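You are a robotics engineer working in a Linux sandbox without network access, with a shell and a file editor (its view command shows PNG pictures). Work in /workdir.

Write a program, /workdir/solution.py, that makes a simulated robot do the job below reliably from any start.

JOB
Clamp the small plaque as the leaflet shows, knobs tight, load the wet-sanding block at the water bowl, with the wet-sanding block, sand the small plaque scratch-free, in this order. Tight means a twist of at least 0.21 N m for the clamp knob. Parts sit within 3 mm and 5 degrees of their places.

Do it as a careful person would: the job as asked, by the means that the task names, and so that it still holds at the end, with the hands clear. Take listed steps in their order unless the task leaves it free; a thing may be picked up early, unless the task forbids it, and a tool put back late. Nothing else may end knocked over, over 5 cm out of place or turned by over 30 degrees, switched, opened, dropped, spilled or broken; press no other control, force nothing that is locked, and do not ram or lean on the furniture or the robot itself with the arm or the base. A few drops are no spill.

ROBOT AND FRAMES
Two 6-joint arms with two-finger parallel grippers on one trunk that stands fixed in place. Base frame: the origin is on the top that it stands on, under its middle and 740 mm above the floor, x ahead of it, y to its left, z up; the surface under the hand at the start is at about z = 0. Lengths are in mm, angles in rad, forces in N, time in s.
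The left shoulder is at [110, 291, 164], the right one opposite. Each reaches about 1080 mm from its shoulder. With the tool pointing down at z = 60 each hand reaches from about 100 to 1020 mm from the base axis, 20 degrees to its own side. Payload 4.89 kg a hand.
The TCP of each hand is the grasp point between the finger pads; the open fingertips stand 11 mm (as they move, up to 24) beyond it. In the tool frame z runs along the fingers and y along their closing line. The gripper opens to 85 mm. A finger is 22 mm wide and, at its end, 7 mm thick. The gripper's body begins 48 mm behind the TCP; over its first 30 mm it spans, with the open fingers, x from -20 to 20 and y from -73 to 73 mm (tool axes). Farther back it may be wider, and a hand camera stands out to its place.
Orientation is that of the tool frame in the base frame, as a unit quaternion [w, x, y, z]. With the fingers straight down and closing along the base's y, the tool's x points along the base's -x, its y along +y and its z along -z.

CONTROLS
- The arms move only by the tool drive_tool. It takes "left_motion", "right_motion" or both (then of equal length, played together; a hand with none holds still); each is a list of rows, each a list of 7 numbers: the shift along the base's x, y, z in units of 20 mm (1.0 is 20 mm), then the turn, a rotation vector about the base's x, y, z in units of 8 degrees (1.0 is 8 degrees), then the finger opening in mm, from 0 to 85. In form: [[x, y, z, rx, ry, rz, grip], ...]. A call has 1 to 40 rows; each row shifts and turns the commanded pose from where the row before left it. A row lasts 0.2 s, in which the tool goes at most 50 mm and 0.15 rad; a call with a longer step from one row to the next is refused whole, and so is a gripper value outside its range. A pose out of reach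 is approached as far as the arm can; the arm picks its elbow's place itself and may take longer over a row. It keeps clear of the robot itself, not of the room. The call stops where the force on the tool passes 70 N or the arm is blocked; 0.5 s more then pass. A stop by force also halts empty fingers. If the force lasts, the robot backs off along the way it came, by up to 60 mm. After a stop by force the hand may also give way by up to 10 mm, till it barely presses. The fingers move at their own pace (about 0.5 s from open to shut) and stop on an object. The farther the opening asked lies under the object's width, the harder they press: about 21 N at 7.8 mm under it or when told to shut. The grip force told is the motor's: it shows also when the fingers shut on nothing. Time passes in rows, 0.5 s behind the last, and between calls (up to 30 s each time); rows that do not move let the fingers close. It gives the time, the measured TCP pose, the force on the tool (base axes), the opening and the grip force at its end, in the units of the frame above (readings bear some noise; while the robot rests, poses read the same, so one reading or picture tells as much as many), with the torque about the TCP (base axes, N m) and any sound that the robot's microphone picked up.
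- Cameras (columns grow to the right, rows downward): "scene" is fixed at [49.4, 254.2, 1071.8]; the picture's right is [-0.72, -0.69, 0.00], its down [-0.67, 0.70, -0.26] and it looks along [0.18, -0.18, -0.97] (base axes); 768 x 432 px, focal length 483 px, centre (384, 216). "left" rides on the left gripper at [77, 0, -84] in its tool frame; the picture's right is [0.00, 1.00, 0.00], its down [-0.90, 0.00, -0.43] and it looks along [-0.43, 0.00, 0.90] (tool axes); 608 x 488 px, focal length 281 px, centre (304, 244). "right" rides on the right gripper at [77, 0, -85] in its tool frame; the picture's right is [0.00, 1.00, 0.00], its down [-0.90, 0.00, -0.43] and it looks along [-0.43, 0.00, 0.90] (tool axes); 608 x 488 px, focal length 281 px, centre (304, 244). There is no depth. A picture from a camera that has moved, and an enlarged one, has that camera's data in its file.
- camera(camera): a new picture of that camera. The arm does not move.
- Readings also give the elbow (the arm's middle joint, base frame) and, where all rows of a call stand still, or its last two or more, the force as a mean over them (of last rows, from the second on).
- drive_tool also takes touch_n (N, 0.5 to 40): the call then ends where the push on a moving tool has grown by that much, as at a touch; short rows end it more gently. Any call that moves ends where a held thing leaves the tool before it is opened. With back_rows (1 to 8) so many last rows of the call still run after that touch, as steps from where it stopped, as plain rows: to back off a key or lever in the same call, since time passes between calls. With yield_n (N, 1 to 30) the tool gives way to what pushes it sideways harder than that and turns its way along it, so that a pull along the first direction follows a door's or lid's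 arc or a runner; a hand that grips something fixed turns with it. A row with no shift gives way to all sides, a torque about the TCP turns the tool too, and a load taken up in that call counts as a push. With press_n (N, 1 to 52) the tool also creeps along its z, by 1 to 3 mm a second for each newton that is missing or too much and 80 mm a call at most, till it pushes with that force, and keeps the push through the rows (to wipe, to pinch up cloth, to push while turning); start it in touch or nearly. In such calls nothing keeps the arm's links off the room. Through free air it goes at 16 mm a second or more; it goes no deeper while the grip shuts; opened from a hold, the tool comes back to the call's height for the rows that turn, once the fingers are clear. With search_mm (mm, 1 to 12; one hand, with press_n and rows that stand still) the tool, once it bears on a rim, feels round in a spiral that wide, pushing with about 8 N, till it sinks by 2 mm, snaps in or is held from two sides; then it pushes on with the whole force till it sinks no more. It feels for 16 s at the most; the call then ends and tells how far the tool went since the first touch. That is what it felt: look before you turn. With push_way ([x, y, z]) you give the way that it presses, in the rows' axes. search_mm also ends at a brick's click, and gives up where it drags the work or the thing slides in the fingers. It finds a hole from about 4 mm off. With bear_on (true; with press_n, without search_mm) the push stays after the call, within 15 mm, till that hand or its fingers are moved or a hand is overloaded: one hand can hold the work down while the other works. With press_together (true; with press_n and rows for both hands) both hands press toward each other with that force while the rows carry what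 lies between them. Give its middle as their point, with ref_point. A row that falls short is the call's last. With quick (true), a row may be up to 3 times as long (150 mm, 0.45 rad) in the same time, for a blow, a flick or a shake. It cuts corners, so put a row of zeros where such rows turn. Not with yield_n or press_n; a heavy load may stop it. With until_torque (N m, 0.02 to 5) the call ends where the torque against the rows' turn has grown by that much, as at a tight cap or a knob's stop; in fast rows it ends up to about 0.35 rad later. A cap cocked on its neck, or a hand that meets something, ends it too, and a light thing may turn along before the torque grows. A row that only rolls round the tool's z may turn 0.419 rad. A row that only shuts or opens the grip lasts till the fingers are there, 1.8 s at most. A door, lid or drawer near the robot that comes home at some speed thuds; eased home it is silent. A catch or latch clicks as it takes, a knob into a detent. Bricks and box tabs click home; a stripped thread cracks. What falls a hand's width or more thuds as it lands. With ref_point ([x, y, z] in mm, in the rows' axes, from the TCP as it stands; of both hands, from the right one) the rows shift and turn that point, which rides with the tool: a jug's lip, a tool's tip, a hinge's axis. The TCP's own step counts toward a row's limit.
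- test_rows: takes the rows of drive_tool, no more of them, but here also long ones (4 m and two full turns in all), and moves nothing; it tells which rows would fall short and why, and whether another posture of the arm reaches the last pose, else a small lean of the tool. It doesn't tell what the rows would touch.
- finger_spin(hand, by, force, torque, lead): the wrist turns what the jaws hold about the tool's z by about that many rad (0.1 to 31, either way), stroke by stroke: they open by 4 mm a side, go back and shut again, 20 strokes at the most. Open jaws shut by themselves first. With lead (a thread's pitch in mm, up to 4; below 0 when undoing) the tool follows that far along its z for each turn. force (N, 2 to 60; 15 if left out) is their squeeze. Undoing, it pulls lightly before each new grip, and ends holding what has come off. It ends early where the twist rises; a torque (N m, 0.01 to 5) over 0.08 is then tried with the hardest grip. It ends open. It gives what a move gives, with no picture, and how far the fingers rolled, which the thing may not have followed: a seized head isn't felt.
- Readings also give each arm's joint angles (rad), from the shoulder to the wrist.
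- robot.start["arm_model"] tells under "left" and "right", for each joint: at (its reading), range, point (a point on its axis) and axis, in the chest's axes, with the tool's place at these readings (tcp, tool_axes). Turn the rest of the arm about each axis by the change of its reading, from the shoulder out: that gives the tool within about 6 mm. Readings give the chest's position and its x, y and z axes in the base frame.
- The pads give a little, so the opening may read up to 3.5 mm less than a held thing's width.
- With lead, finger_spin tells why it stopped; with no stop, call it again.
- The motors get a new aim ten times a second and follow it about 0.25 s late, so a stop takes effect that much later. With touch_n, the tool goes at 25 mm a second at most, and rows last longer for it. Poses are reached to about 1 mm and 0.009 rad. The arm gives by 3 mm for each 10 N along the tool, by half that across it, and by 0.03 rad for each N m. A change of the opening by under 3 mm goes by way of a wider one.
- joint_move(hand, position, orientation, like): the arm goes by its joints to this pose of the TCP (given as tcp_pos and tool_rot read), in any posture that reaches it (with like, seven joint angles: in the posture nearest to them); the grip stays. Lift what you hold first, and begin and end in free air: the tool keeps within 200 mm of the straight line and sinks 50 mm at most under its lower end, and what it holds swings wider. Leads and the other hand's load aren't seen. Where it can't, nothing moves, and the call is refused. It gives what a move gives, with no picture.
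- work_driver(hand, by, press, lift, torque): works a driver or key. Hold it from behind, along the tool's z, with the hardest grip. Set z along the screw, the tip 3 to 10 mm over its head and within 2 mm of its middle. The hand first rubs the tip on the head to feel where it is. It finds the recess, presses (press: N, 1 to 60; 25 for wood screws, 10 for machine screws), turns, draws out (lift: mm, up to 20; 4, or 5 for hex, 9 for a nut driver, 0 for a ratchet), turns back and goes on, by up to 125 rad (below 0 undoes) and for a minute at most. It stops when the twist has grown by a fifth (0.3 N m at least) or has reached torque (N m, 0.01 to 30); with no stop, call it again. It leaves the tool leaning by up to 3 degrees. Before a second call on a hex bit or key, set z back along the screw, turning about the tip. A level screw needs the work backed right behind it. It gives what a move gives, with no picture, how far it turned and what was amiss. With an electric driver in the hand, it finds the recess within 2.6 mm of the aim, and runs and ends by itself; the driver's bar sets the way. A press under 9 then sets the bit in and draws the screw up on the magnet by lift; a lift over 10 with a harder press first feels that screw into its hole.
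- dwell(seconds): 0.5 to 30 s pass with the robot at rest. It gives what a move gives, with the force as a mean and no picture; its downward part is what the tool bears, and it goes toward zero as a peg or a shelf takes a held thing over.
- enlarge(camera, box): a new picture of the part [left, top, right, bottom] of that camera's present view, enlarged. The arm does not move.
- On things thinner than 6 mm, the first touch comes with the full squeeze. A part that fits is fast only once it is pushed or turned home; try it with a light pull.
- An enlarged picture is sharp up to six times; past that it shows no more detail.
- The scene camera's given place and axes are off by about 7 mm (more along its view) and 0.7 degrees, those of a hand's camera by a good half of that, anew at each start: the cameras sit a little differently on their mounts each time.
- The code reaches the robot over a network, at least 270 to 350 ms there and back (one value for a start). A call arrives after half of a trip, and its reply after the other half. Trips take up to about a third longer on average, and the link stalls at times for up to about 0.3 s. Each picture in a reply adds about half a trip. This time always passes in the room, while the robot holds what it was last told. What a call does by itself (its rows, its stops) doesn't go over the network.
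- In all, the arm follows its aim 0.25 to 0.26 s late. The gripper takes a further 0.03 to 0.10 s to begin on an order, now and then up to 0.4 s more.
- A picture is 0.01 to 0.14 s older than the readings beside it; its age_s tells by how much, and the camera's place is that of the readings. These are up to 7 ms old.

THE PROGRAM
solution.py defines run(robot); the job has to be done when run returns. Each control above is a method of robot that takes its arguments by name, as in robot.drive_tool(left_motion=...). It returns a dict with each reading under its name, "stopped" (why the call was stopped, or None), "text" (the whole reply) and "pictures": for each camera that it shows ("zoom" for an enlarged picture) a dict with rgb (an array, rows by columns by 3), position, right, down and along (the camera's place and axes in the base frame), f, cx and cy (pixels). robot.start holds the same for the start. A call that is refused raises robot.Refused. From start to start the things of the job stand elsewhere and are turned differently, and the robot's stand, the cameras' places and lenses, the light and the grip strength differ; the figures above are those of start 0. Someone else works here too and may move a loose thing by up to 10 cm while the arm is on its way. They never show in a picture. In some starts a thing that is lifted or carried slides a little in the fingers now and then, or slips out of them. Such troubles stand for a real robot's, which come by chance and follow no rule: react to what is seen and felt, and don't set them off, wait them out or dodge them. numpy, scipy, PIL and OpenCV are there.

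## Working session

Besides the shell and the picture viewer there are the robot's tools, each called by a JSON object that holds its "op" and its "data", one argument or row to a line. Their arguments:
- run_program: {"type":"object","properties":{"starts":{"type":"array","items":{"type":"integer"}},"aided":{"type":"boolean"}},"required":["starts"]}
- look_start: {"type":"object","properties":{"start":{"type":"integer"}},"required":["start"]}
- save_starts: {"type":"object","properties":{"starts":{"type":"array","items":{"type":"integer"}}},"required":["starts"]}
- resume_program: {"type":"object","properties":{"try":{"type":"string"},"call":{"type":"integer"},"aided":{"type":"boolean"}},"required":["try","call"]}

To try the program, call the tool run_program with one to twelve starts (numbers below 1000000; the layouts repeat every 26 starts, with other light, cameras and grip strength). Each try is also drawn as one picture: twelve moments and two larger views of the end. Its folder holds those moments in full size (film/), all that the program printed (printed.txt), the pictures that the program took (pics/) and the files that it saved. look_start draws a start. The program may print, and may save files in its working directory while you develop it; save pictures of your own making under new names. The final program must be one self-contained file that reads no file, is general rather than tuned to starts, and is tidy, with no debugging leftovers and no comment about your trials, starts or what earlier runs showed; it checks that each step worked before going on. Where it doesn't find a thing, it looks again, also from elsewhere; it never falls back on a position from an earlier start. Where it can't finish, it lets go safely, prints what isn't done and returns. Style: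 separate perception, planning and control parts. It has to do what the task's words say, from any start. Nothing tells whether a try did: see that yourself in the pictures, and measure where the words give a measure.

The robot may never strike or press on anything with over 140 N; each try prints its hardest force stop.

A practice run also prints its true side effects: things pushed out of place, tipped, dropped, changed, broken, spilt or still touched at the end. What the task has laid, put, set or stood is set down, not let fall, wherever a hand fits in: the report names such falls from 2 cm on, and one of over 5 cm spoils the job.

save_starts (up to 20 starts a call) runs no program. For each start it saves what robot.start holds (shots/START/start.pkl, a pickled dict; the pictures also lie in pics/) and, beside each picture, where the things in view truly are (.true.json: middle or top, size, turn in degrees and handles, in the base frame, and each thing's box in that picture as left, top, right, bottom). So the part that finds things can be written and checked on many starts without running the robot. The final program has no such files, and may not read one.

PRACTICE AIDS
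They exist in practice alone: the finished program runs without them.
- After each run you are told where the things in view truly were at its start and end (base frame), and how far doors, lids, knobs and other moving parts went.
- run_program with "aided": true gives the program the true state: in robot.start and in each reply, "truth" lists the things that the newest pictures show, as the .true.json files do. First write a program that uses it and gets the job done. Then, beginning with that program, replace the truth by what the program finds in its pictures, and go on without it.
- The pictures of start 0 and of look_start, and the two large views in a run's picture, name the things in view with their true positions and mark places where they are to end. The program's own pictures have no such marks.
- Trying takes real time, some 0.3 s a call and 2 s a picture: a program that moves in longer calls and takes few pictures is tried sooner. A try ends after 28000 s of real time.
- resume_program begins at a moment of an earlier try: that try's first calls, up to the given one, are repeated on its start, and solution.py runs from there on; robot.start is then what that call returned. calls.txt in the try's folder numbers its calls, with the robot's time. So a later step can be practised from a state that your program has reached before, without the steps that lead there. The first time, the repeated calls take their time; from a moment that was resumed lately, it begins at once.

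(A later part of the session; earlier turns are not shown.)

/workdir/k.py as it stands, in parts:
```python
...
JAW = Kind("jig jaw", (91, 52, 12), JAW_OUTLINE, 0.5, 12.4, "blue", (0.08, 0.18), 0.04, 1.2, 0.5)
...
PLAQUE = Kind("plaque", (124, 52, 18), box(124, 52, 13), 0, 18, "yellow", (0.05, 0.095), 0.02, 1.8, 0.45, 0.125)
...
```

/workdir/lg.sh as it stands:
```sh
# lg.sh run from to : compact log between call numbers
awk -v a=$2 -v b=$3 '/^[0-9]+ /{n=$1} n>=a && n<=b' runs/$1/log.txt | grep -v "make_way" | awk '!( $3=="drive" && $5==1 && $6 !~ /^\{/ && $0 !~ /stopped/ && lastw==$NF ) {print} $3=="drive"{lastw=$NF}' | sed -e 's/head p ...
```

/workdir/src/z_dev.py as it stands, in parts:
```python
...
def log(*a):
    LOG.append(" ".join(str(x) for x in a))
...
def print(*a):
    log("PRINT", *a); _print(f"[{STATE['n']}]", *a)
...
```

{"op": "run_program", "data": {
  "starts": [300022,71,77,42,53,39,41,100020],
  "aided": true
}}

```text
start 300022: the program ran to its end; ended at 1352 s after 617 calls; force stops 0; side effects: none; picture: runs/035_start300022/film.png
truly, at the start (base frame, mm): small plaque middle [212.0, 335.0, 9.0], turned 33.0 degrees; jig jaw middle [443.0, 191.0, 6.0], turned -166.0 degrees; jig jaw middle [383.0, -49.0, 6.0], turned 0.0 degrees; clamp knob middle [417.0, 24.0, 10.0], turned -124.0 degrees; clamp knob middle [439.0, -143.0, 10.0], turned 150.0 degrees; wet-sanding block middle [446.0, 318.0, 21.0], turned -75.0 degrees; water bowl middle [240.0, 491.0, 22.0], turned -168.0 degrees; sanding leaflet middle [622.0, 144.0, 133.0], turned -88.0 degrees; orange t-shirt middle [354.0, -267.0, 31.0]
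truly, at the end (base frame, mm): small plaque middle [296.0, 155.0, 31.0], turned -89.0 degrees; jig jaw middle [294.0, 251.0, 22.0], turned 91.0 degrees; jig jaw middle [295.0, 59.0, 22.0], turned -92.0 degrees; clamp knob middle [295.0, 279.0, 38.0], turned -138.0 degrees; clamp knob middle [295.0, 31.0, 38.0], turned 117.0 degrees; wet-sanding block middle [446.0, 318.0, 21.0], turned -75.0 degrees; water bowl middle [240.0, 491.0, 22.0], turned -168.0 degrees; sanding leaflet middle [622.0, 144.0, 133.0], turned -88.0 degrees; orange t-shirt middle [354.0, -267.0, 31.0]
[202] Setback (lay the plaque between the jaws): the plaque slipped out of the fingers.
[238] Setback (lay the plaque between the jaws): the plaque slipped out of the fingers.
[273] Setback (lay the plaque between the jaws): the plaque slipped out of the fingers.
[354] Setback (lay the plaque between the jaws): the plaque does not sit in its place.
[397] Setback (lay the plaque between the jaws): the plaque does not sit in its place.
[442] Setback (lay the plaque between the jaws): the plaque does not sit in its place.
[486] Setback (lay the plaque between the jaws): the plaque does not sit in its place.
[531] Setback (lay the plaque between the jaws): the plaque does not sit in its place.
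[575] Setback (lay the plaque between the jaws): the plaque does not sit in its place.
[617] Setback (lay the plaque between the jaws): the plaque does not sit in its place.
[617] Stopped: could not lay the plaque between the jaws. Not done: lay the plaque between the jaws; wet the block and sand the plaque; put the block back.

start 71: the program ran to its end; ended at 775 s after 263 calls; force stops 0; side effects: none; picture: runs/035_start71/film.png
truly, at the start (base frame, mm): small plaque middle [127.0, 230.0, 9.0], turned 13.0 degrees; jig jaw middle [178.0, -68.0, 6.0], turned -110.0 degrees; jig jaw middle [141.0, 51.0, 6.0], turned -61.0 degrees; clamp knob middle [420.0, 3.0, 10.0], turned 13.0 degrees; clamp knob middle [348.0, -129.0, 10.0], turned 86.0 degrees; wet-sanding block middle [417.0, 118.0, 21.0], turned 25.0 degrees; water bowl middle [365.0, 445.0, 22.0], turned -107.0 degrees; sanding leaflet middle [599.0, 163.0, 133.0], turned -84.0 degrees; orange t-shirt middle [353.0, -317.0, 31.0]
truly, at the end (base frame, mm): small plaque middle [295.0, 104.0, 25.0], turned 90.0 degrees; jig jaw middle [295.0, 8.0, 22.0], turned -90.0 degrees; jig jaw middle [296.0, 201.0, 22.0], turned 90.0 degrees; clamp knob middle [295.0, 229.0, 38.0], turned -17.0 degrees; clamp knob middle [295.0, -19.0, 38.0], turned 76.0 degrees; wet-sanding block middle [417.0, 118.0, 21.0], turned 25.0 degrees; water bowl middle [365.0, 445.0, 22.0], turned -107.0 degrees; sanding leaflet middle [599.0, 163.0, 133.0], turned -84.0 degrees; orange t-shirt middle [353.0, -317.0, 31.0]

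start 77: the program ran to its end; ended at 815 s after 270 calls; force stops 0; side effects: none; picture: runs/035_start77/film.png
truly, at the start (base frame, mm): small plaque middle [318.0, 568.0, 9.0], turned -175.0 degrees; jig jaw middle [132.0, 2.0, 6.0], turned 14.0 degrees; jig jaw middle [154.0, 267.0, 6.0], turned -68.0 degrees; clamp knob middle [437.0, 128.0, 10.0], turned -126.0 degrees; clamp knob middle [346.0, 76.0, 10.0], turned 50.0 degrees; wet-sanding block middle [393.0, 464.0, 21.0], turned -66.0 degrees; water bowl middle [128.0, 614.0, 22.0], turned 7.0 degrees; orange t-shirt middle [353.0, -117.0, 31.0]; sanding leaflet middle [586.0, 274.0, 133.0], turned -91.0 degrees
truly, at the end (base frame, mm): small plaque middle [296.0, 306.0, 25.0], turned 90.0 degrees; jig jaw middle [296.0, 208.0, 22.0], turned -90.0 degrees; jig jaw middle [295.0, 402.0, 22.0], turned 91.0 degrees; clamp knob middle [295.0, 429.0, 38.0], turned -151.0 degrees; clamp knob middle [295.0, 181.0, 38.0], turned 41.0 degrees; wet-sanding block middle [394.0, 463.0, 21.0], turned -66.0 degrees; water bowl middle [128.0, 614.0, 22.0], turned 7.0 degrees; sanding leaflet middle [586.0, 274.0, 133.0], turned -91.0 degrees; orange t-shirt middle [353.0, -117.0, 31.0]

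start 42: the program ran to its end; ended at 911 s after 321 calls; force stops 0; side effects: none; picture: runs/035_start42/film.png
truly, at the start (base frame, mm): small plaque middle [235.0, 358.0, 9.0], turned -173.0 degrees; jig jaw middle [208.0, -134.0, 6.0], turned -121.0 degrees; jig jaw middle [123.0, 64.0, 6.0], turned -30.0 degrees; clamp knob middle [425.0, -26.0, 10.0], turned -23.0 degrees; clamp knob middle [418.0, -139.0, 10.0], turned 107.0 degrees; wet-sanding block middle [433.0, 100.0, 21.0], turned -61.0 degrees; water bowl middle [333.0, 495.0, 22.0], turned -85.0 degrees; sanding leaflet middle [610.0, 215.0, 133.0], turned -85.0 degrees
truly, at the end (base frame, mm): small plaque middle [294.0, 105.0, 25.0], turned -90.0 degrees; jig jaw middle [295.0, 8.0, 22.0], turned -91.0 degrees; jig jaw middle [295.0, 202.0, 22.0], turned 90.0 degrees; clamp knob middle [295.0, 229.0, 38.0], turned -43.0 degrees; clamp knob middle [295.0, -19.0, 38.0], turned 94.0 degrees; wet-sanding block middle [434.0, 102.0, 21.0], turned -62.0 degrees; water bowl middle [333.0, 495.0, 22.0], turned -85.0 degrees; sanding leaflet middle [610.0, 215.0, 133.0], turned -85.0 degrees; orange t-shirt middle [353.0, -317.0, 31.0]
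[216] Setback (lay the plaque between the jaws): the plaque's heel does not come down between the jaws.

start 53: the program ran to its end; ended at 1051 s after 406 calls; force stops 0; side effects: none; picture: runs/035_start53/film.png
truly, at the start (base frame, mm): small plaque middle [282.0, 322.0, 9.0], turned 177.0 degrees; jig jaw middle [143.0, -35.0, 6.0], turned -47.0 degrees; jig jaw middle [245.0, -113.0, 6.0], turned -98.0 degrees; clamp knob middle [410.0, 110.0, 10.0], turned -168.0 degrees; clamp knob middle [310.0, -119.0, 10.0], turned 1.0 degrees; wet-sanding block middle [408.0, 307.0, 21.0], turned 93.0 degrees; water bowl middle [275.0, 489.0, 22.0], turned -150.0 degrees; sanding leaflet middle [567.0, 117.0, 133.0], turned -97.0 degrees
truly, at the end (base frame, mm): small plaque middle [296.0, 104.0, 25.0], turned -91.0 degrees; jig jaw middle [295.0, 202.0, 22.0], turned 91.0 degrees; jig jaw middle [295.0, 8.0, 22.0], turned -90.0 degrees; clamp knob middle [295.0, 229.0, 38.0], turned 167.0 degrees; clamp knob middle [295.0, -19.0, 38.0], turned -21.0 degrees; wet-sanding block middle [409.0, 307.0, 21.0], turned 93.0 degrees; water bowl middle [275.0, 489.0, 22.0], turned -150.0 degrees; sanding leaflet middle [567.0, 117.0, 133.0], turned -97.0 degrees; orange t-shirt middle [353.0, -317.0, 31.0]
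[81] Setback (fit the first jaw): the jig jaw is no longer where it was.
[132] Setback (fit the first jaw): the jig jaw does not sit in its place.
[269] Setback (lay the plaque between the jaws): the plaque is no longer where it was.
[328] Setback (wet the block and sand the plaque): the sanding block slipped out of the fingers.

start 39: the program ran to its end; ended at 862 s after 297 calls; force stops 0; side effects: none; picture: runs/035_start39/film.png
truly, at the start (base frame, mm): small plaque middle [311.0, 537.0, 9.0], turned -32.0 degrees; jig jaw middle [421.0, 240.0, 6.0], turned 103.0 degrees; clamp knob middle [393.0, 121.0, 10.0], turned 146.0 degrees; clamp knob middle [507.0, 126.0, 10.0], turned 17.0 degrees; wet-sanding block middle [415.0, 407.0, 21.0], turned 163.0 degrees; water bowl middle [111.0, 667.0, 22.0], turned 121.0 degrees; orange t-shirt middle [353.0, -117.0, 31.0]
truly, at the end (base frame, mm): small plaque middle [296.0, 304.0, 25.0], turned -90.0 degrees; jig jaw middle [295.0, 208.0, 22.0], turned -91.0 degrees; jig jaw middle [295.0, 401.0, 22.0], turned 91.0 degrees; clamp knob middle [295.0, 429.0, 38.0], turned 137.0 degrees; clamp knob middle [295.0, 181.0, 38.0], turned -7.0 degrees; wet-sanding block middle [414.0, 407.0, 21.0], turned 164.0 degrees; water bowl middle [111.0, 667.0, 22.0], turned 121.0 degrees; sanding leaflet middle [611.0, 411.0, 133.0], turned -87.0 degrees; orange t-shirt middle [353.0, -117.0, 31.0]
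[160] Setback (tighten the second knob): the clamp knob is no longer where it was.

start 41: the program ran to its end; ended at 1851 s after 627 calls; force stops 1, the hardest at 70 N; side effects: none; picture: runs/035_start41/film.png
truly, at the start (base frame, mm): small plaque middle [36.0, 285.0, 9.0], turned -178.0 degrees; jig jaw middle [71.0, -121.0, 6.0], turned -152.0 degrees; jig jaw middle [60.0, 116.0, 6.0], turned -150.0 degrees; clamp knob middle [340.0, -111.0, 10.0], turned 65.0 degrees; clamp knob middle [289.0, -173.0, 10.0], turned -41.0 degrees; wet-sanding block middle [302.0, 199.0, 21.0], turned 20.0 degrees; water bowl middle [312.0, 461.0, 22.0], turned 54.0 degrees; sanding leaflet middle [507.0, 33.0, 133.0], turned -89.0 degrees
truly, at the end (base frame, mm): small plaque middle [195.0, 104.0, 25.0], turned 91.0 degrees; jig jaw middle [195.0, 8.0, 22.0], turned -92.0 degrees; jig jaw middle [194.0, 202.0, 22.0], turned 91.0 degrees; clamp knob middle [195.0, 229.0, 38.0], turned 42.0 degrees; clamp knob middle [195.0, -19.0, 38.0], turned -101.0 degrees; wet-sanding block middle [302.0, 198.0, 21.0], turned 20.0 degrees; water bowl middle [312.0, 461.0, 22.0], turned 54.0 degrees; sanding leaflet middle [507.0, 33.0, 133.0], turned -89.0 degrees; orange t-shirt middle [253.0, -317.0, 31.0]
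[184] Setback (tighten the second knob): the knob did not run down its thread till tight.
[353] Setback (wet the block and sand the plaque): the sanding block slipped out of the fingers.
[387] Setback (wet the block and sand the plaque): the sanding block is no longer where it was.
[421] Setback (wet the block and sand the plaque): the sanding block is no longer where it was.
[453] Setback (wet the block and sand the plaque): the sanding block is no longer where it was.
[485] Setback (wet the block and sand the plaque): the sanding block is no longer where it was.
[555] Setback (wet the block and sand the plaque): the sanding block slipped out of the fingers.

start 100020: the program ran to its end; ended at 1252 s after 493 calls; force stops 0; side effects: none; picture: runs/035_start100020/film.png
truly, at the start (base frame, mm): small plaque middle [317.0, 605.0, 9.0], turned 167.0 degrees; jig jaw middle [125.0, 218.0, 6.0], turned -138.0 degrees; jig jaw middle [333.0, 142.0, 6.0], turned 6.0 degrees; clamp knob middle [383.0, 319.0, 10.0], turned 172.0 degrees; clamp knob middle [464.0, 357.0, 10.0], turned -64.0 degrees; wet-sanding block middle [473.0, 680.0, 21.0], turned -134.0 degrees; water bowl middle [86.0, 736.0, 22.0], turned 35.0 degrees; orange t-shirt middle [353.0, -17.0, 31.0]; sanding leaflet middle [622.0, 405.0, 133.0], turned -92.0 degrees
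truly, at the end (base frame, mm): small plaque middle [295.0, 404.0, 25.0], turned 90.0 degrees; jig jaw middle [294.0, 308.0, 22.0], turned -90.0 degrees; jig jaw middle [295.0, 502.0, 22.0], turned 90.0 degrees; clamp knob middle [295.0, 529.0, 38.0], turned 148.0 degrees; clamp knob middle [295.0, 281.0, 38.0], turned -41.0 degrees; wet-sanding block middle [472.0, 680.0, 21.0], turned -134.0 degrees; water bowl middle [86.0, 736.0, 22.0], turned 35.0 degrees; sanding leaflet middle [622.0, 405.0, 133.0], turned -92.0 degrees; orange t-shirt middle [351.0, -17.0, 28.0]
[147] Setback (tighten the first knob): the clamp knob slipped out of the fingers.
[178] Setback (tighten the first knob): the clamp knob is no longer where it was.
[291] Setback (tighten the first knob): the clamp knob slipped out of the fingers.
[356] Setback (tighten the second knob): the clamp knob slipped out of the fingers.
```

```bash
cd /workdir; grep -h "pocket\|wall now" runs/035_*/log.txt | grep -v ">>" | cut -c1-220; grep -c "leant" runs/035_*/log.txt; sh lg.sh 035_start300022 335 400 210
```

```text
  fit measure_pocket jig jaw (295.3,501.4,16.0|89.9|0.0,0.0) -> (295.0,502.1,16.0|89.7|0.0,0.0) seen 0.86 sup 0.92 true [295.0, 502.0, 22.0] 90.0 0 mid [295.  502.1  22. ]
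  fit measure_pocket jig jaw (295.0,308.4,16.0|-90.1|0.0,0.0) -> (294.1,308.2,16.0|-89.8|0.0,0.0) seen 0.85 sup 0.87 true [294.0, 308.0, 22.0] -90.0 0 mid [294.1 308.2  22. ]
  pocket (294.4,405.2,16.4|89.6|0.0,0.0) jig (295.1,404.9,0.0|89.9|0.0,0.0) wall now 857.4827027226305
  fit measure_pocket jig jaw (294.8,251.6,16.0|90.0|0.0,0.0) -> (293.9,250.7,16.0|90.4|0.0,0.0) seen 0.86 sup 0.99 true [294.0, 251.0, 22.0] 91.0 0 mid [293.9 250.7  22. ]
  fit measure_pocket jig jaw (294.9,58.6,16.0|-90.0|0.0,0.0) -> (295.1,59.5,16.0|-92.2|0.0,0.0) seen 0.87 sup 0.90 true [295.0, 59.0, 22.0] -92.0 0 mid [295.1  59.5  22. ]
  pocket (295.4,155.1,16.4|91.2|0.0,0.0) jig (294.9,155.1,0.0|90.0|0.0,0.0) wall now 608.1787268623578
  fit measure_pocket jig jaw (294.9,401.4,16.0|90.0|0.0,0.0) -> (295.1,400.7,16.0|91.3|0.0,0.0) seen 0.85 sup 0.99 true [295.0, 401.0, 22.0] 91.0 0 mid [295.1 400.7  22. ]
  fit measure_pocket jig jaw (295.0,208.4,16.0|-90.0|0.0,0.0) -> (294.6,207.6,16.0|-91.2|0.0,0.0) seen 0.85 sup 0.88 true [295.0, 208.0, 22.0] -91.0 0 mid [294.6 207.6  22. ]
  pocket (295.7,304.2,16.4|89.7|0.0,0.0) jig (295.0,304.9,0.0|90.0|0.0,0.0) wall now 756.8108601642649
  fit measure_pocket jig jaw (194.7,201.6,16.0|90.1|0.0,0.0) -> (194.4,201.9,16.0|90.4|0.0,0.0) seen 0.86 sup 0.92 true [194.0, 202.0, 22.0] 91.0 0 mid [194.4 201.9  22. ]
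  fit measure_pocket jig jaw (195.0,8.6,16.0|-89.9|0.0,0.0) -> (194.8,7.8,16.0|-91.8|0.0,0.0) seen 0.86 sup 0.85 true [195.0, 8.0, 22.0] -92.0 0 mid [194.8   7.8  22. ]
  pocket (195.3,104.8,16.4|90.6|0.0,0.0) jig (194.8,105.1,0.0|90.1|0.0,0.0) wall now 556.2633456522723
  fit measure_pocket jig jaw (294.6,201.6,16.0|90.1|0.0,0.0) -> (294.6,202.5,16.0|89.7|0.0,0.0) seen 0.85 sup 0.95 true [295.0, 202.0, 22.0] 90.0 0 mid [294.6 202.5  22. ]
  fit measure_pocket jig jaw (294.9,8.6,16.0|-89.9|0.0,0.0) -> (294.8,7.6,16.0|-90.5|0.0,0.0) seen 0.85 sup 0.88 true [295.0, 8.0, 22.0] -91.0 0 mid [294.8   7.6  22. ]
  pocket (294.8,105.0,16.4|90.3|0.0,0.0) jig (294.8,105.1,0.0|90.1|0.0,0.0) wall now 555.7043107398188
  fit measure_pocket jig jaw (294.9,8.6,16.0|-90.0|0.0,0.0) -> (294.5,7.9,16.0|-89.8|0.0,0.0) seen 0.85 sup 0.87 true [295.0, 8.0, 22.0] -90.0 0 mid [294.5   7.9  22. ]
  fit measure_pocket jig jaw (295.0,201.6,16.0|90.0|0.0,0.0) -> (295.7,202.1,16.0|90.8|0.0,0.0) seen 0.86 sup 0.95 true [295.0, 202.0, 22.0] 91.0 180 mid [295.7 202.1  22. ]
  pocket (295.3,105.0,16.4|-90.9|0.0,0.0) jig (295.0,105.1,0.0|90.0|0.0,0.0) wall now 559.2985606508112
  fit measure_pocket jig jaw (294.9,8.4,16.0|-90.0|0.0,0.0) -> (295.3,7.4,16.0|-89.6|0.0,0.0) seen 0.85 sup 0.88 true [295.0, 8.0, 22.0] -90.0 0 mid [295.3   7.4  22. ]
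  fit measure_pocket jig jaw (295.0,201.4,16.0|90.0|0.0,0.0) -> (295.8,201.3,16.0|89.7|0.0,0.0) seen 0.86 sup 0.94 true [296.0, 201.0, 22.0] 90.0 0 mid [295.8 201.3  22. ]
  pocket (295.3,104.3,16.4|-90.3|0.0,0.0) jig (295.0,104.9,0.0|90.0|0.0,0.0) wall now 556.224248918533
  fit measure_pocket jig jaw (295.1,208.4,16.0|-89.9|0.0,0.0) -> (295.5,207.9,16.0|-89.8|0.0,0.0) seen 0.86 sup 0.90 true [296.0, 208.0, 22.0] -90.0 0 mid [295.5 207.9  22. ]
  fit measure_pocket jig jaw (294.8,401.4,16.0|90.1|0.0,0.0) -> (295.4,401.8,16.0|90.9|0.0,0.0) seen 0.86 sup 0.97 true [295.0, 402.0, 22.0] 91.0 0 mid [295.4 401.8  22. ]
  pocket (295.7,304.8,16.4|-90.3|0.0,0.0) jig (295.0,304.9,0.0|90.1|0.0,0.0) wall now 759.1601526273222
runs/035_start100020/log.txt:0
runs/035_start300022/log.txt:0
runs/035_start39/log.txt:0
runs/035_start41/log.txt:0
runs/035_start42/log.txt:0
runs/035_start53/log.txt:0
runs/035_start71/log.txt:0
runs/035_start77/log.txt:0
335 camera right
  fit confirm plaque (139.3,201.2,0.0|-90.3|0.0,0.0) -> (139.1,200.3,0.0|-90.0|0.0,0.0) seen 1.00 sup 0.93 true [139.0, 201.0, 9.0] -90.0 0
336 t883 r 1  (139.1,200.4,24.4|89.5|0.0,-0.2) f [0.2, 0.4, 0.1] w 70.4 
337 t884 r 1  (139.1,200.4,24.5|89.5|0.0,-0.2) f [-0.2, -1.1, 1.7] w 51.9 
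338 t887 r 7  (138.8,201.1,96.3|89.5|0.0,-0.2) f [-0.3, 0.7, -2.1] w 51.9 
>> bring right 
340 t889 r 6  (295.0,156.5,97.3|91.1|0.2,-0.0) f [0.2, 0.1, -0.9] w 51.9 
341 camera right
  fit check_hold plaque (294.9,156.3,72.8|-88.9|-0.2,-0.2) -> (294.9,156.4,71.5|-88.2|-0.1,0.9) seen 0.62 sup 1.00 true [295.0, 157.0, 82.0] -89.0 0
>> lay_in right  
342 t891 r 3  (295.2,152.4,72.4|90.7|-0.4,8.5) f [0.2, -0.6, -0.3] w 51.9 
344 t895 r 14 {'touch_n': 3} (295.8,154.1,50.0|90.7|-0.2,9.2) f [-0.2, 0.1, -0.9] w 51.9 STOP12 touch
345 t898 r 13 {'touch_n': 4} (295.6,157.7,50.9|90.7|-0.2,9.2) f [0.0, 0.0, -1.1] w 51.9 STOP8 touch
346 t905 r 30 {'press_n': 5} (295.8,155.6,46.4|90.5|0.2,1.2) f [-0.9, -0.4, 3.5] w 51.9 
348 t908 r 1  (295.8,155.3,46.4|90.5|0.2,1.1) f [0.1, 0.4, 0.4] w 70.4 
349 t910 r 8  (295.3,154.6,133.8|90.5|0.2,1.0) f [-0.2, 0.1, 0.0] w 70.4 
350 camera right
352 t914 r 13  (294.9,154.7,147.1|-179.7|0.0,0.1) f [0.1, 0.0, 0.2] w 70.4 
353 t916 r 1  (294.9,154.7,146.8|-179.5|0.0,0.1) f [0.6, -0.3, 0.6] w 85.5 
354 camera right
  fit verify plaque (294.9,155.1,16.4|-90.0|0.0,0.0) -> (295.5,154.6,20.5|-89.3|-0.2,-4.7) seen 1.00 sup 0.98 true [296.0, 155.0, 31.0] -89.0 6
PRINT Setback (lay the plaque between the jaws): the plaque does not sit in its place.
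>> search 
356 t922 r 25  (295.6,154.8,259.8|-0.3|-0.0,0.1) f [-1.1, -0.8, -0.3] w 85.5 
357 camera right
  fit locate plaque [302.8 153.9   9. ] [0.0, np.float64(16.0)] -> (297.9,154.6,17.5|93.2|-4.0,-1.1) up [ 0.  -0.1  1. ] seen 1.00 sup 0.96 true [296.0, 155.0, 31.0] -89.0 6
359 t926 r 5  (236.6,153.2,119.7|0.2|-0.1,-0.3) f [1.0, -0.2, 0.3] w 85.5 
360 camera right
362 t931 r 17  (335.8,97.8,119.8|120.0|0.2,0.1) f [0.6, -0.7, 0.0] w 85.5 
363 camera right
365 t935 r 9  (367.5,154.0,119.1|-179.9|0.1,-0.0) f [0.0, 0.3, -0.3] w 85.5 
366 camera right
368 t940 r 17  (270.7,97.1,121.0|59.9|-0.4,0.1) f [-0.6, 0.6, 0.3] w 85.5 
369 camera right
  fit locate plaque [302.8 153.9   9. ] [0.0, np.float64(16.0)] -> (295.3,154.2,21.8|90.7|3.5,5.4) up [-0.1  0.1  1. ] seen 1.00 sup 0.96 true [296.0, 155.0, 31.0] -89.0 6
>> take right plaque cost 0.0 grasp (0.0,0.0,24.8|0.0|0.0,0.0)
370 t944 r 1  (271.0,97.2,121.1|60.2|-0.4,0.1) f [0.9, 0.4, -0.6] w 70.4 
372 t950 r 21  (302.1,155.8,136.1|-89.8|-3.2,-5.4) f [-0.7, -0.9, 0.1] w 70.4 
373 camera right
  fit confirm plaque (295.3,154.2,21.8|-89.3|-3.5,-5.4) -> (295.2,154.3,21.8|-89.1|-3.5,-5.4) seen 1.00 sup 0.99 true [296.0, 155.0, 31.0] -89.0 6
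375 t952 r 4  (299.9,156.9,91.4|-89.2|-3.7,-5.2) f [0.6, 0.4, -0.4] w 70.4 
376 t957 r 19 {'touch_n': 6} (295.7,156.4,45.7|-89.2|-3.4,-5.6) f [-0.4, 0.3, -0.6] w 70.4 
377 camera right
  fit confirm plaque (295.2,154.3,21.8|-89.1|-3.5,-5.4) -> (295.3,154.8,21.8|-89.2|-3.5,-5.4) seen 1.00 sup 1.00 true [296.0, 155.0, 31.0] -89.0 6
379 t960 r 1  (296.7,157.3,47.2|-89.2|-3.6,-5.2) f [0.2, -1.2, 1.6] w 52.0 
380 t962 r 5  (296.3,156.8,103.3|-89.2|-3.6,-5.2) f [-0.2, 0.0, -1.8] w 52.0 
>> bring right 
383 camera right
  fit check_hold plaque (295.5,155.5,72.4|-88.7|0.3,-0.0) -> (295.6,155.6,71.8|-88.8|0.3,-1.0) seen 0.65 sup 1.00 true [296.0, 155.0, 82.0] -89.0 1
>> lay_in right  
384 t966 r 3  (295.8,153.5,72.7|-88.7|-0.2,-7.0) f [-0.9, 1.5, -1.1] w 52.0 
386 t970 r 14 {'touch_n': 3} (295.4,152.7,48.1|-88.7|0.0,-6.7) f [1.2, 0.1, 0.6] w 52.0 STOP12 touch
387 t972 r 13 {'touch_n': 4} (295.9,156.1,48.0|-88.7|0.0,-6.6) f [-0.5, 0.7, -1.3] w 52.0 STOP6 touch
388 t974 r 13 {'touch_n': 4} (294.9,158.5,48.6|-88.8|0.1,-6.8) f [0.3, -0.5, -0.8] w 52.0 STOP5 touch
389 t981 r 29 {'press_n': 5} (294.7,156.3,46.7|-89.0|-0.2,0.8) f [1.5, 0.3, 4.4] w 52.0 
391 t983 r 1  (294.8,156.3,46.7|-89.0|-0.1,0.9) f [0.1, 0.9, 0.3] w 70.6 
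392 t986 r 8  (294.3,156.1,133.9|-89.0|-0.1,0.9) f [0.2, 1.2, 0.4] w 70.6 
393 camera right
395 t990 r 13  (294.1,154.9,147.0|1.4|0.0,0.2) f [-0.4, -0.8, -0.8] w 70.6 
396 t991 r 1  (294.1,154.9,146.9|1.1|0.0,0.2) f [0.1, 0.3, -0.1] w 84.8 
397 camera right
  fit verify plaque (294.9,155.1,16.4|-90.0|0.0,0.0) -> (295.2,154.3,20.2|-88.8|-0.1,-5.8) seen 1.00 sup 1.00 true [295.0, 155.0, 31.0] -89.0 6
PRINT Setback (lay the plaque between the jaws): the plaque does not sit in its place.
>> search 
399 t994 r 4  (296.1,157.5,257.5|-0.1|0.0,-0.3) f [0.6, 0.1, -0.4] w 84.8 
400 camera right
  fit locate plaque [302.3 154.3   9. ] [0.0, np.float64(16.0)] -> (295.2,155.0,19.4|93.5|5.0,-0.5) up [0.  0.1 1. ] seen 1.00 sup 0.99 true [295.0, 155.0, 31.0] -89.0 6
```

```bash
cd /workdir; grep -n "limit\|hardest\|leant\|blocked" runs/035_start41/log.txt | cut -c1-400; sh lg.sh 035_start41 165 200 230
```

```text
184:180 t626 finge r 0 {'hand': 'right', 'by': 19, 'lead': 1.25, 'torque': 0.3} (195.2,-18.9,58.4|-19.9|-0.5,-0.7) f [-0.1, 1.2, -0.5] w 31.7 stopped: the force on the tool passed its limit at 70 N (the readings are from after the stop) | fingers rolled: 2.339 | strokes: 2
165 t467 r 7  (289.2,-173.3,103.0|116.1|-0.1,-0.1) f [-0.5, -0.7, -0.2] w 29.7 
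>> bring right 
167 t469 r 6  (196.5,-20.3,102.5|119.9|-0.1,0.2) f [1.1, -0.1, 0.5] w 29.7 
168 camera right
  fit check_hold clamp knob (196.4,-20.1,71.6|-0.1|-0.2,-0.2) -> (196.0,-19.0,70.2|-0.1|0.1,-0.1) seen 0.52 sup 0.95 true [196.0, -20.0, 82.0] -38.0 0
>> insert right    
169 t471 r 2  (194.4,-19.7,83.3|120.3|-0.0,0.3) f [0.0, 0.1, -0.6] w 29.7 
174 t477 r 12 {'touch_n': 3} (195.6,-20.0,75.8|120.3|0.1,0.2) f [0.7, 1.5, -1.2] w 29.7 STOP5 touch
175 t482 r 3 {'press_n': 6, 'search_mm': 3} (195.2,-19.5,66.2|120.3|0.1,0.2) f [-0.2, -0.1, 0.2] w 29.7 went [0.0, 0.0, 0.0] | STOP3 it sank and bears again, or is held from two sides
176 t483 r 1  (195.2,-19.5,66.2|120.3|0.1,0.2) f [0.2, 0.0, 0.3] w 49.7 
178 t546 finge r 0 {'hand': 'right', 'by': 19, 'lead': 1.25, 'torque': 0.3} (194.9,-19.1,63.3|-68.6|0.5,-0.3) f [0.5, 0.2, 0.7] w 44.8 fingers rolled: 19.007 | strokes: 7
179 t607 finge r 0 {'hand': 'right', 'by': 19, 'lead': 1.25, 'torque': 0.3} (195.0,-18.6,59.6|-99.3|0.6,-0.2) f [0.6, -0.4, -0.3] w 44.8 fingers rolled: 16.232 | strokes: 6
180 t626 finge r 0 {'hand': 'right', 'by': 19, 'lead': 1.25, 'torque': 0.3} (195.2,-18.9,58.4|-19.9|-0.5,-0.7) f [-0.1, 1.2, -0.5] w 31.7 stopped: the force on the tool passed its limit at 70 N (the readings are from after the sto
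181 t691 finge r 0 {'hand': 'right', 'by': -19, 'lead': -1.25} (195.4,-18.9,62.1|-160.0|0.3,0.2) f [0.4, -0.9, 1.0] w 46.9 fingers rolled: -16.406 | strokes: 6
182 t764 finge r 0 {'hand': 'right', 'by': -19, 'lead': -1.25} (194.6,-19.0,66.1|-159.7|-0.7,0.2) f [0.1, -0.4, 0.5] w 46.9 fingers rolled: -15.708 | strokes: 6
183 t794 finge r 0 {'hand': 'right', 'by': -19, 'lead': -1.25} (194.4,-18.8,71.9|-159.9|-0.3,-0.2) f [0.1, -0.3, -0.2] w 29.8 fingers rolled: -6.283 | strokes: 3 | stopped: it has come off its thread and is still held
184 t795 r 1  (194.4,-18.9,71.9|-159.9|-0.3,-0.2) f [-0.2, -0.2, -0.9] w 29.8 
PRINT Setback (tighten the second knob): the knob did not run down its thread till tight.
185 t796 r 3  (194.7,-19.9,105.7|-159.9|-0.2,-0.3) f [-0.4, 0.4, -0.3] w 29.8 
>> put_down right 
>> bring right 
187 t800 r 12  (288.1,-174.2,103.6|115.8|0.0,0.4) f [-0.1, -0.5, -0.7] w 29.8 
188 camera right
  fit check_hold clamp knob (287.7,-173.0,71.3|-4.1|-0.1,-0.1) -> (288.1,-174.2,69.8|-4.1|-1.6,-0.9) seen 0.52 sup 1.00 true [289.0, -175.0, 82.0] -87.0 1
189 t802 r 2  (290.5,-174.5,89.5|116.4|-0.2,-1.7) f [-0.3, -0.3, 0.7] w 29.8 
194 t812 r 28 {'touch_n': 3} (290.4,-173.8,32.2|116.2|-0.2,-1.8) f [0.6, -0.4, 0.9] w 29.8 STOP25 touch
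195 t813 r 1  (290.4,-173.8,32.1|116.2|-0.2,-1.8) f [0.0, 0.5, -0.2] w 49.6 
196 t816 r 8  (289.2,-174.6,116.7|116.2|-0.3,-1.8) f [-0.5, 0.3, -1.1] w 49.6 
>> search 
198 t820 r 16  (290.3,-172.7,260.6|-0.3|0.2,0.2) f [-0.8, 0.1, 0.0] w 49.6 
199 t822 r 1  (290.3,-172.7,260.5|-0.1|0.2,0.3) f [0.4, 0.0, -0.4] w 85.2 
200 camera right
  fit locate clamp knob [305.8 176.2  13. ] [0.0, np.float64(42.0)] -> (308.5,177.9,15.9|-49.9|-0.0,-90.0) up [1. 0. 0.] seen 0.52 sup 0.50 true [195.0, 229.0, 38.0] 42.0 0
  fit locate clamp knob [ 290.1 -173.5   13. ] [0.0] -> (289.9,-173.2,0.0|14.3|0.0,0.0) up [0. 0. 1.] seen 1.00 sup 1.00 true [291.0, -174.0, 10.0] -86.0 0
  fit locate clamp knob [ 634.1 -227.5   13. ] [0.0] -> (651.4,-199.9,15.9|-91.2|-0.0,-90.0) up [1. 0. 0.] seen 0.83 sup 0.66 true [291.0, -174.0, 10.0] -86.0 0
  fit locate clamp knob [ 343.7 -293.2   13. ] [0.0] -> (322.7,-312.4,15.9|-134.4|0.0,-90.0) up [1. 0. 0.] seen 0.83 sup 0.80 true [291.0, -174.0, 10.0] -86.0 0
```

```bash
cd /workdir; sed -n '/^JIG = /,/^@dataclass/p' src/a2_things.py | head -60; grep -n "JAW_FORK\|JAW_HOLE\|STUD_AT =\|THREAD_" src/a2_things.py; python - <<'E'
import glob,re
import numpy as np
rows=[]
for f in sorted(glob.glob('runs/*/log.txt')):
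    t=open(f).read()
    m=re.findall(r"fit measure_pocket jig jaw \S+ -> \(([-\d.]+),([-\d.]+),[-\d.]+\|([-\d.]+)",t)
    if len(m)<2: continue
    a=np.array(m[:2],float); a=a[np.argsort(a[:,1])]
    bad=t.count("the plaque does not sit"); heel=t.count("heel does not")
    rows.append((round(a[1,1]-a[0,1],1),round(a[0,2]+90,1),round(a[1,2]-90,1),round(a[0,0]-a[1,0],1),bad,heel,f.split('/')[1]))
for r in sorted(rows): print(*r)
E
```

```text
JIG = Kind("jig", (310, 120, 16), box(96, 56), 16.4, 16.4, "dark", (0.2, 0.45), 0.12, 0.8, 0.8, 0.1)
STUD = replace(KNOB, name="stud", size=(8, 8, 46))

JAW_HOLE = 27.5      # of the stud's hole, along a jaw
JAW_FORK = -39.0     # of the middle between the fork's slanting faces, along a jaw
STUD_AT = 124.0      # of the studs, along the jig
THREAD_PITCH = 1.25
THREAD_LENGTH = 7.6  # by which a knob goes down from where its thread takes
THREAD_ANGLE = 2 * np.pi * THREAD_LENGTH / THREAD_PITCH
BOWL_FLOOR, BOWL_WALL = 5.0, 12.0


@dataclass(eq=False)
71:JAW_HOLE = 27.5      # of the stud's hole, along a jaw
72:JAW_FORK = -39.0     # of the middle between the fork's slanting faces, along a jaw
73:STUD_AT = 124.0      # of the studs, along the jig
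74:THREAD_PITCH = 1.25
75:THREAD_LENGTH = 7.6  # by which a knob goes down from where its thread takes
76:THREAD_ANGLE = 2 * np.pi * THREAD_LENGTH / THREAD_PITCH
191.2 -2.2 0.4 1.2 7 0 035_start300022
191.8 -1.6 0.3 0.5 0 0 029_start51
191.9 0.9 0.6 0.7 0 0 029_start55
192.7 0.5 -0.2 0.3 0 0 029_start34
193.0 0.3 -0.3 -0.4 0 0 029_start45
193.1 -1.2 1.3 -0.5 0 0 035_start39
193.2 -1.6 -1.9 0.6 0 0 029_start52
193.2 0.1 0.4 0.8 0 0 029_start53
193.5 -0.5 -0.1 -0.1 0 0 029_start200010
193.7 0.0 -0.5 -0.3 0 0 029_start50
193.9 0.2 -0.3 -0.9 0 0 035_start100020
193.9 0.2 0.9 0.1 0 0 035_start77
193.9 0.4 -0.3 -0.5 0 0 035_start71
193.9 1.2 1.4 -0.7 0 0 029_start54
194.1 -1.8 0.4 0.4 0 0 035_start41
194.2 0.2 0.8 -1.2 0 0 035_start53
194.8 0.7 0.8 0.7 0 0 029_start100020
194.9 -0.5 -0.3 0.2 0 1 035_start42
```

```bash
cd /workdir; sh lg.sh 035_start300022 60 125 190 | grep -v "camera\|>> bring"; grep -h "measure_pocket jig" runs/026_start300022/log.txt | cut -c1-160
```

```text
62 t109 r 9  (293.5,158.9,131.7|120.3|0.3,-0.2) f [-0.5, 0.4, 1.2] w 85.1 
65 t113 r 9  (293.2,60.4,198.0|179.8|-0.1,0.5) f [0.0, -0.3, -0.7] w 85.1 
68 t116 r 7  (293.0,259.1,203.1|-179.7|-0.1,-0.2) f [0.6, 0.2, -0.8] w 85.1 
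71 t126 r 38  (293.6,160.9,129.1|-100.3|0.1,0.2) f [-1.3, 0.6, -0.4] w 85.1 
  calib 7 [-1.1 -1.3 -0.5] [-11.3   3.7   6. ] (294.8,155.2,0.0|90.2|0.0,0.0) 1.00 1.00
>> persist fit the first jaw 
>> take right jig jaw cost 0.2 grasp (27.5,0.0,22.6|0.0|0.0,0.0)
73 t128 r 1  (293.4,160.9,128.8|-100.6|0.1,0.2) f [-0.2, 0.0, -0.6] w 69.8 
75 t137 r 40  (409.4,186.1,113.0|-165.6|0.1,-0.2) f [0.2, -0.7, 0.5] w 69.8 
  fit confirm jig jaw (437.4,189.7,-0.0|-166.2|0.0,0.0) -> (442.6,190.9,-0.0|-166.2|0.0,0.0) seen 1.00 sup 0.95 true [443.0, 191.0, 6.0] -166.0 0
78 t140 r 4  (417.0,183.5,67.1|-166.4|-0.1,0.1) f [-0.4, 0.3, 0.9] w 69.8 
79 t144 r 18 {'touch_n': 6} (414.0,183.0,22.7|-166.4|0.1,-0.2) f [0.1, 0.0, -0.2] w 69.8 
  fit confirm jig jaw (442.6,190.9,-0.0|-166.2|0.0,0.0) -> (443.7,191.1,-0.0|-166.5|0.0,0.0) seen 1.00 sup 0.93 true [443.0, 191.0, 6.0] -166.0 0
82 t148 r 1  (416.8,184.9,23.0|-166.4|-0.2,0.3) f [0.1, -0.1, -0.9] w 51.8 
83 t150 r 7  (417.8,184.8,94.2|-166.4|-0.1,0.2) f [0.9, 0.3, -0.4] w 51.8 
85 t154 r 14  (293.6,280.7,96.6|90.2|-0.0,-0.2) f [-1.2, -0.2, 0.0] w 51.8 
  fit check_hold jig jaw (293.7,253.3,73.4|90.2|-0.0,-0.4) -> (293.7,253.0,72.5|90.0|-0.0,-1.9) seen 0.77 sup 1.00 true [294.0, 254.0, 79.0] 90.0 0
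>> insert right    
87 t156 r 2  (295.0,279.9,74.5|90.2|0.1,1.9) f [0.9, 1.3, -0.6] w 51.8 
90 t162 r 20 {'touch_n': 3} (295.0,279.3,39.6|90.2|0.1,1.7) f [0.3, 0.0, 0.9] w 51.8 STOP16 touch
91 t167 r 3 {'press_n': 8, 'search_mm': 3} (294.0,278.0,38.9|90.6|-0.1,1.4) f [-0.3, 0.8, 0.8] w 51.8 went [-0.9, -1.2, -0.6] | STOP3 it sank and bears again, or is held from two sides
92 t169 r 1  (294.0,278.0,38.9|90.6|-0.1,1.4) f [0.1, -0.3, -0.7] w 70.3 
93 t171 r 8  (293.9,278.0,128.7|90.6|-0.1,1.4) f [0.8, 0.4, -0.6] w 70.3 
96 t175 r 13  (294.3,251.8,145.1|-179.5|0.1,-0.0) f [0.4, 0.1, 0.1] w 70.3 
97 t177 r 1  (294.4,251.9,144.9|-179.7|0.1,-0.0) f [-0.1, -0.6, 0.6] w 85.3 
  fit verify jig jaw (294.8,251.6,16.0|90.0|0.0,0.0) -> (294.2,250.8,15.3|90.6|-0.1,-1.0) seen 1.00 sup 0.98 true [294.0, 251.0, 22.0] 91.0 0
>> persist fit the second jaw 
>> take right jig jaw cost 0.2 grasp (27.5,0.0,22.6|0.0|0.0,0.0)
99 t179 r 1  (294.7,251.5,144.8|-179.7|0.1,-0.0) f [0.1, 0.0, -0.2] w 70.6 
101 t185 r 25  (415.7,-49.1,112.6|0.3|-0.0,-0.2) f [-0.9, 0.3, -0.3] w 70.6 
  fit confirm jig jaw (386.9,-49.6,0.0|0.0|0.0,0.0) -> (383.5,-49.0,0.0|-0.3|0.0,0.0) seen 1.00 sup 0.93 true [383.0, -49.0, 6.0] 0.0 0
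104 t188 r 4  (411.0,-48.2,68.0|-0.5|-0.2,-0.0) f [-0.2, -0.1, -0.1] w 70.6 
105 t192 r 19 {'touch_n': 6} (410.2,-50.2,22.3|-0.5|0.2,0.3) f [-0.2, 0.2, 1.4] w 70.6 
  fit confirm jig jaw (383.5,-49.0,0.0|-0.3|0.0,0.0) -> (382.0,-49.0,-0.0|-0.1|0.0,0.0) seen 1.00 sup 0.99 true [383.0, -49.0, 6.0] 0.0 0
109 t197 r 1  (408.8,-49.2,22.5|0.1|-0.2,0.0) f [-0.6, -1.1, 0.3] w 51.9 
110 t199 r 7  (409.0,-49.8,95.9|0.1|-0.2,0.0) f [-0.1, 0.0, -0.4] w 51.9 
112 t203 r 13  (294.3,33.0,93.2|-90.2|0.3,-0.3) f [-0.3, 0.0, -0.3] w 51.9 
  fit check_hold jig jaw (294.5,59.7,70.6|-90.2|0.3,-0.3) -> (294.4,59.6,69.7|-90.1|0.3,-1.6) seen 0.77 sup 0.98 true [295.0, 59.0, 77.0] -90.0 0
>> insert right    
114 t204 r 2  (295.5,31.4,75.5|-90.0|0.0,1.5) f [-0.4, -0.2, -0.4] w 51.9 
119 t212 r 20 {'touch_n': 3} (295.7,32.2,44.6|-89.8|0.0,1.0) f [-0.3, 0.9, -1.3] w 51.9 STOP15 touch
120 t230 r 3 {'press_n': 8, 'search_mm': 3} (293.9,32.6,37.1|-92.3|-0.2,1.8) f [0.5, -3.5, 8.0] w 51.9 went [-1.2, 0.4, -1.7]
121 t232 r 1  (293.9,32.5,37.0|-92.4|-0.2,1.8) f [0.1, -0.1, -0.2] w 70.3 
122 t235 r 8  (293.4,32.2,124.7|-92.4|-0.1,1.9) f [-0.5, -0.5, 0.0] w 70.3 
125 t239 r 13  (295.0,58.8,143.9|-2.4|-0.2,0.1) f [-0.3, -1.0, -0.1] w 70.3 
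```

```bash
cd /workdir; sed -n 35,70p src/a2_things.py; grep -h "truly, at the end" -r runs/03[04]*/ 2>/dev/null | head -2; ls runs/034_start71; python - <<'E'
from k import *
np.set_printoptions(precision=1,suppress=True,linewidth=200)
print(JAW.hull); print(PLAQUE.hull)
E
```

```text
        for k, face in enumerate(faces):
            for start, end, other in ((highs[k - 1], highs[k], UP), (lows[k - 1], lows[k], -UP),
                                      (lows[k - 1], highs[k - 1], faces[k - 1])):
                length = np.linalg.norm(end - start)
                points = np.linspace(start, end, max(int(length / 3.5), int(length > 0)) + 2)[1:-1]
                samples += [(point, unit(end - start), face, other) for point in points]
        self.edges = np.array(samples)

    def silhouette(self, eye):
        """Points on the edges that bound the body as seen from eye, with the edges' ways and outward normals."""
        points, ways, one, two = np.moveaxis(self.edges, 1, 0)
        chosen = (((eye - points) * one).sum(1) > 0) != (((eye - points) * two).sum(1) > 0)
        return points[chosen], ways[chosen], (one + two)[chosen]

    def lowest(self, pose):
        return apply(pose, self.hull)[:, 2].min()

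    def resting(self, up):
        """The pose on the table, over the origin, in which a direction of the thing's frame points up."""
        axis = unit(np.cross(up, UP)) if abs(up[2]) < 0.999 else np.array([0.0, 1.0, 0.0])
        pose = turn(*(axis * np.arccos(np.clip(up[2], -1, 1)))) @ shift(*-self.middle)
        return raised(pose, -self.lowest(pose))


JAW_OUTLINE = np.array([(45, -26), (45, 26), (-45, 26), (-33.3, 14.2), (-33.3, -14.2), (-45, -26)])
JAW = Kind("jig jaw", (91, 52, 12), JAW_OUTLINE, 0.5, 12.4, "blue", (0.08, 0.18), 0.04, 1.2, 0.5)
KNOB = Kind("clamp knob", (32, 32, 20), circle(15.9, 36), 6.2, 19.8, "dark", (0.08, 0.24), 0.04, 1.5, 0.55, 0.07,
            round=True, shades=(0, 0.15, 0.3, 0.45, 0.6, 0.75), least_support=0.85, foot=prism(circle(9, 12), 0, 6),
            ups=((0, 0, 1), (0, 0, -1), (1, 0, 0), (0.65, 0, 0.76)))
PLAQUE = Kind("plaque", (124, 52, 18), box(124, 52, 13), 0, 18, "yellow", (0.05, 0.095), 0.02, 1.8, 0.45, 0.125)
BLOCK = Kind("sanding block", (62, 40, 42), box(59, 37.2, 2), 13, 41, "orange", (0.17, 0.27), 0.05, 2.0, 0.6,
             foot=prism(box(62, 40), 0, 13), ups=((0, 0, 1), (0, 0, -1), (1, 0, 0), (0, 1, 0)))
BOWL = Kind("water bowl", (141, 141, 45), circle(70.5, 60), 45, 45, "light", (-0.02, 0.02), 0.04, 2.5, 0.35, 0.1, True)
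JIG = Kind("jig", (310, 120, 16), box(96, 56), 16.4, 16.4, "dark", (0.2, 0.45), 0.12, 0.8, 0.8, 0.1)
STUD = replace(KNOB, name="stud", size=(8, 8, 46))

calls.txt
film
film.png
pics
printed.txt
solution.py
[[ 45.  -26.    0. ]
 [ 45.   26.    0. ]
 [-45.   26.    0. ]
 [-33.3  14.2   0. ]
 [-33.3 -14.2   0. ]
 [-45.  -26.    0. ]
 [ 45.  -26.   12. ]
 [ 45.   26.   12. ]
 [-45.   26.   12. ]
 [-33.3  14.2  12. ]
 [-33.3 -14.2  12. ]
 [-45.  -26.   12. ]]
[[ 62. -13.   0.]
 [ 62.  13.   0.]
 [ 49.  26.   0.]
 [-49.  26.   0.]
 [-62.  13.   0.]
 [-62. -13.   0.]
 [-49. -26.   0.]
 [ 49. -26.   0.]
 [ 62. -13.  18.]
 [ 62.  13.  18.]
 [ 49.  26.  18.]
 [-49.  26.  18.]
 [-62.  13.  18.]
 [-62. -13.  18.]
 [-49. -26.  18.]
 [ 49. -26.  18.]]
```

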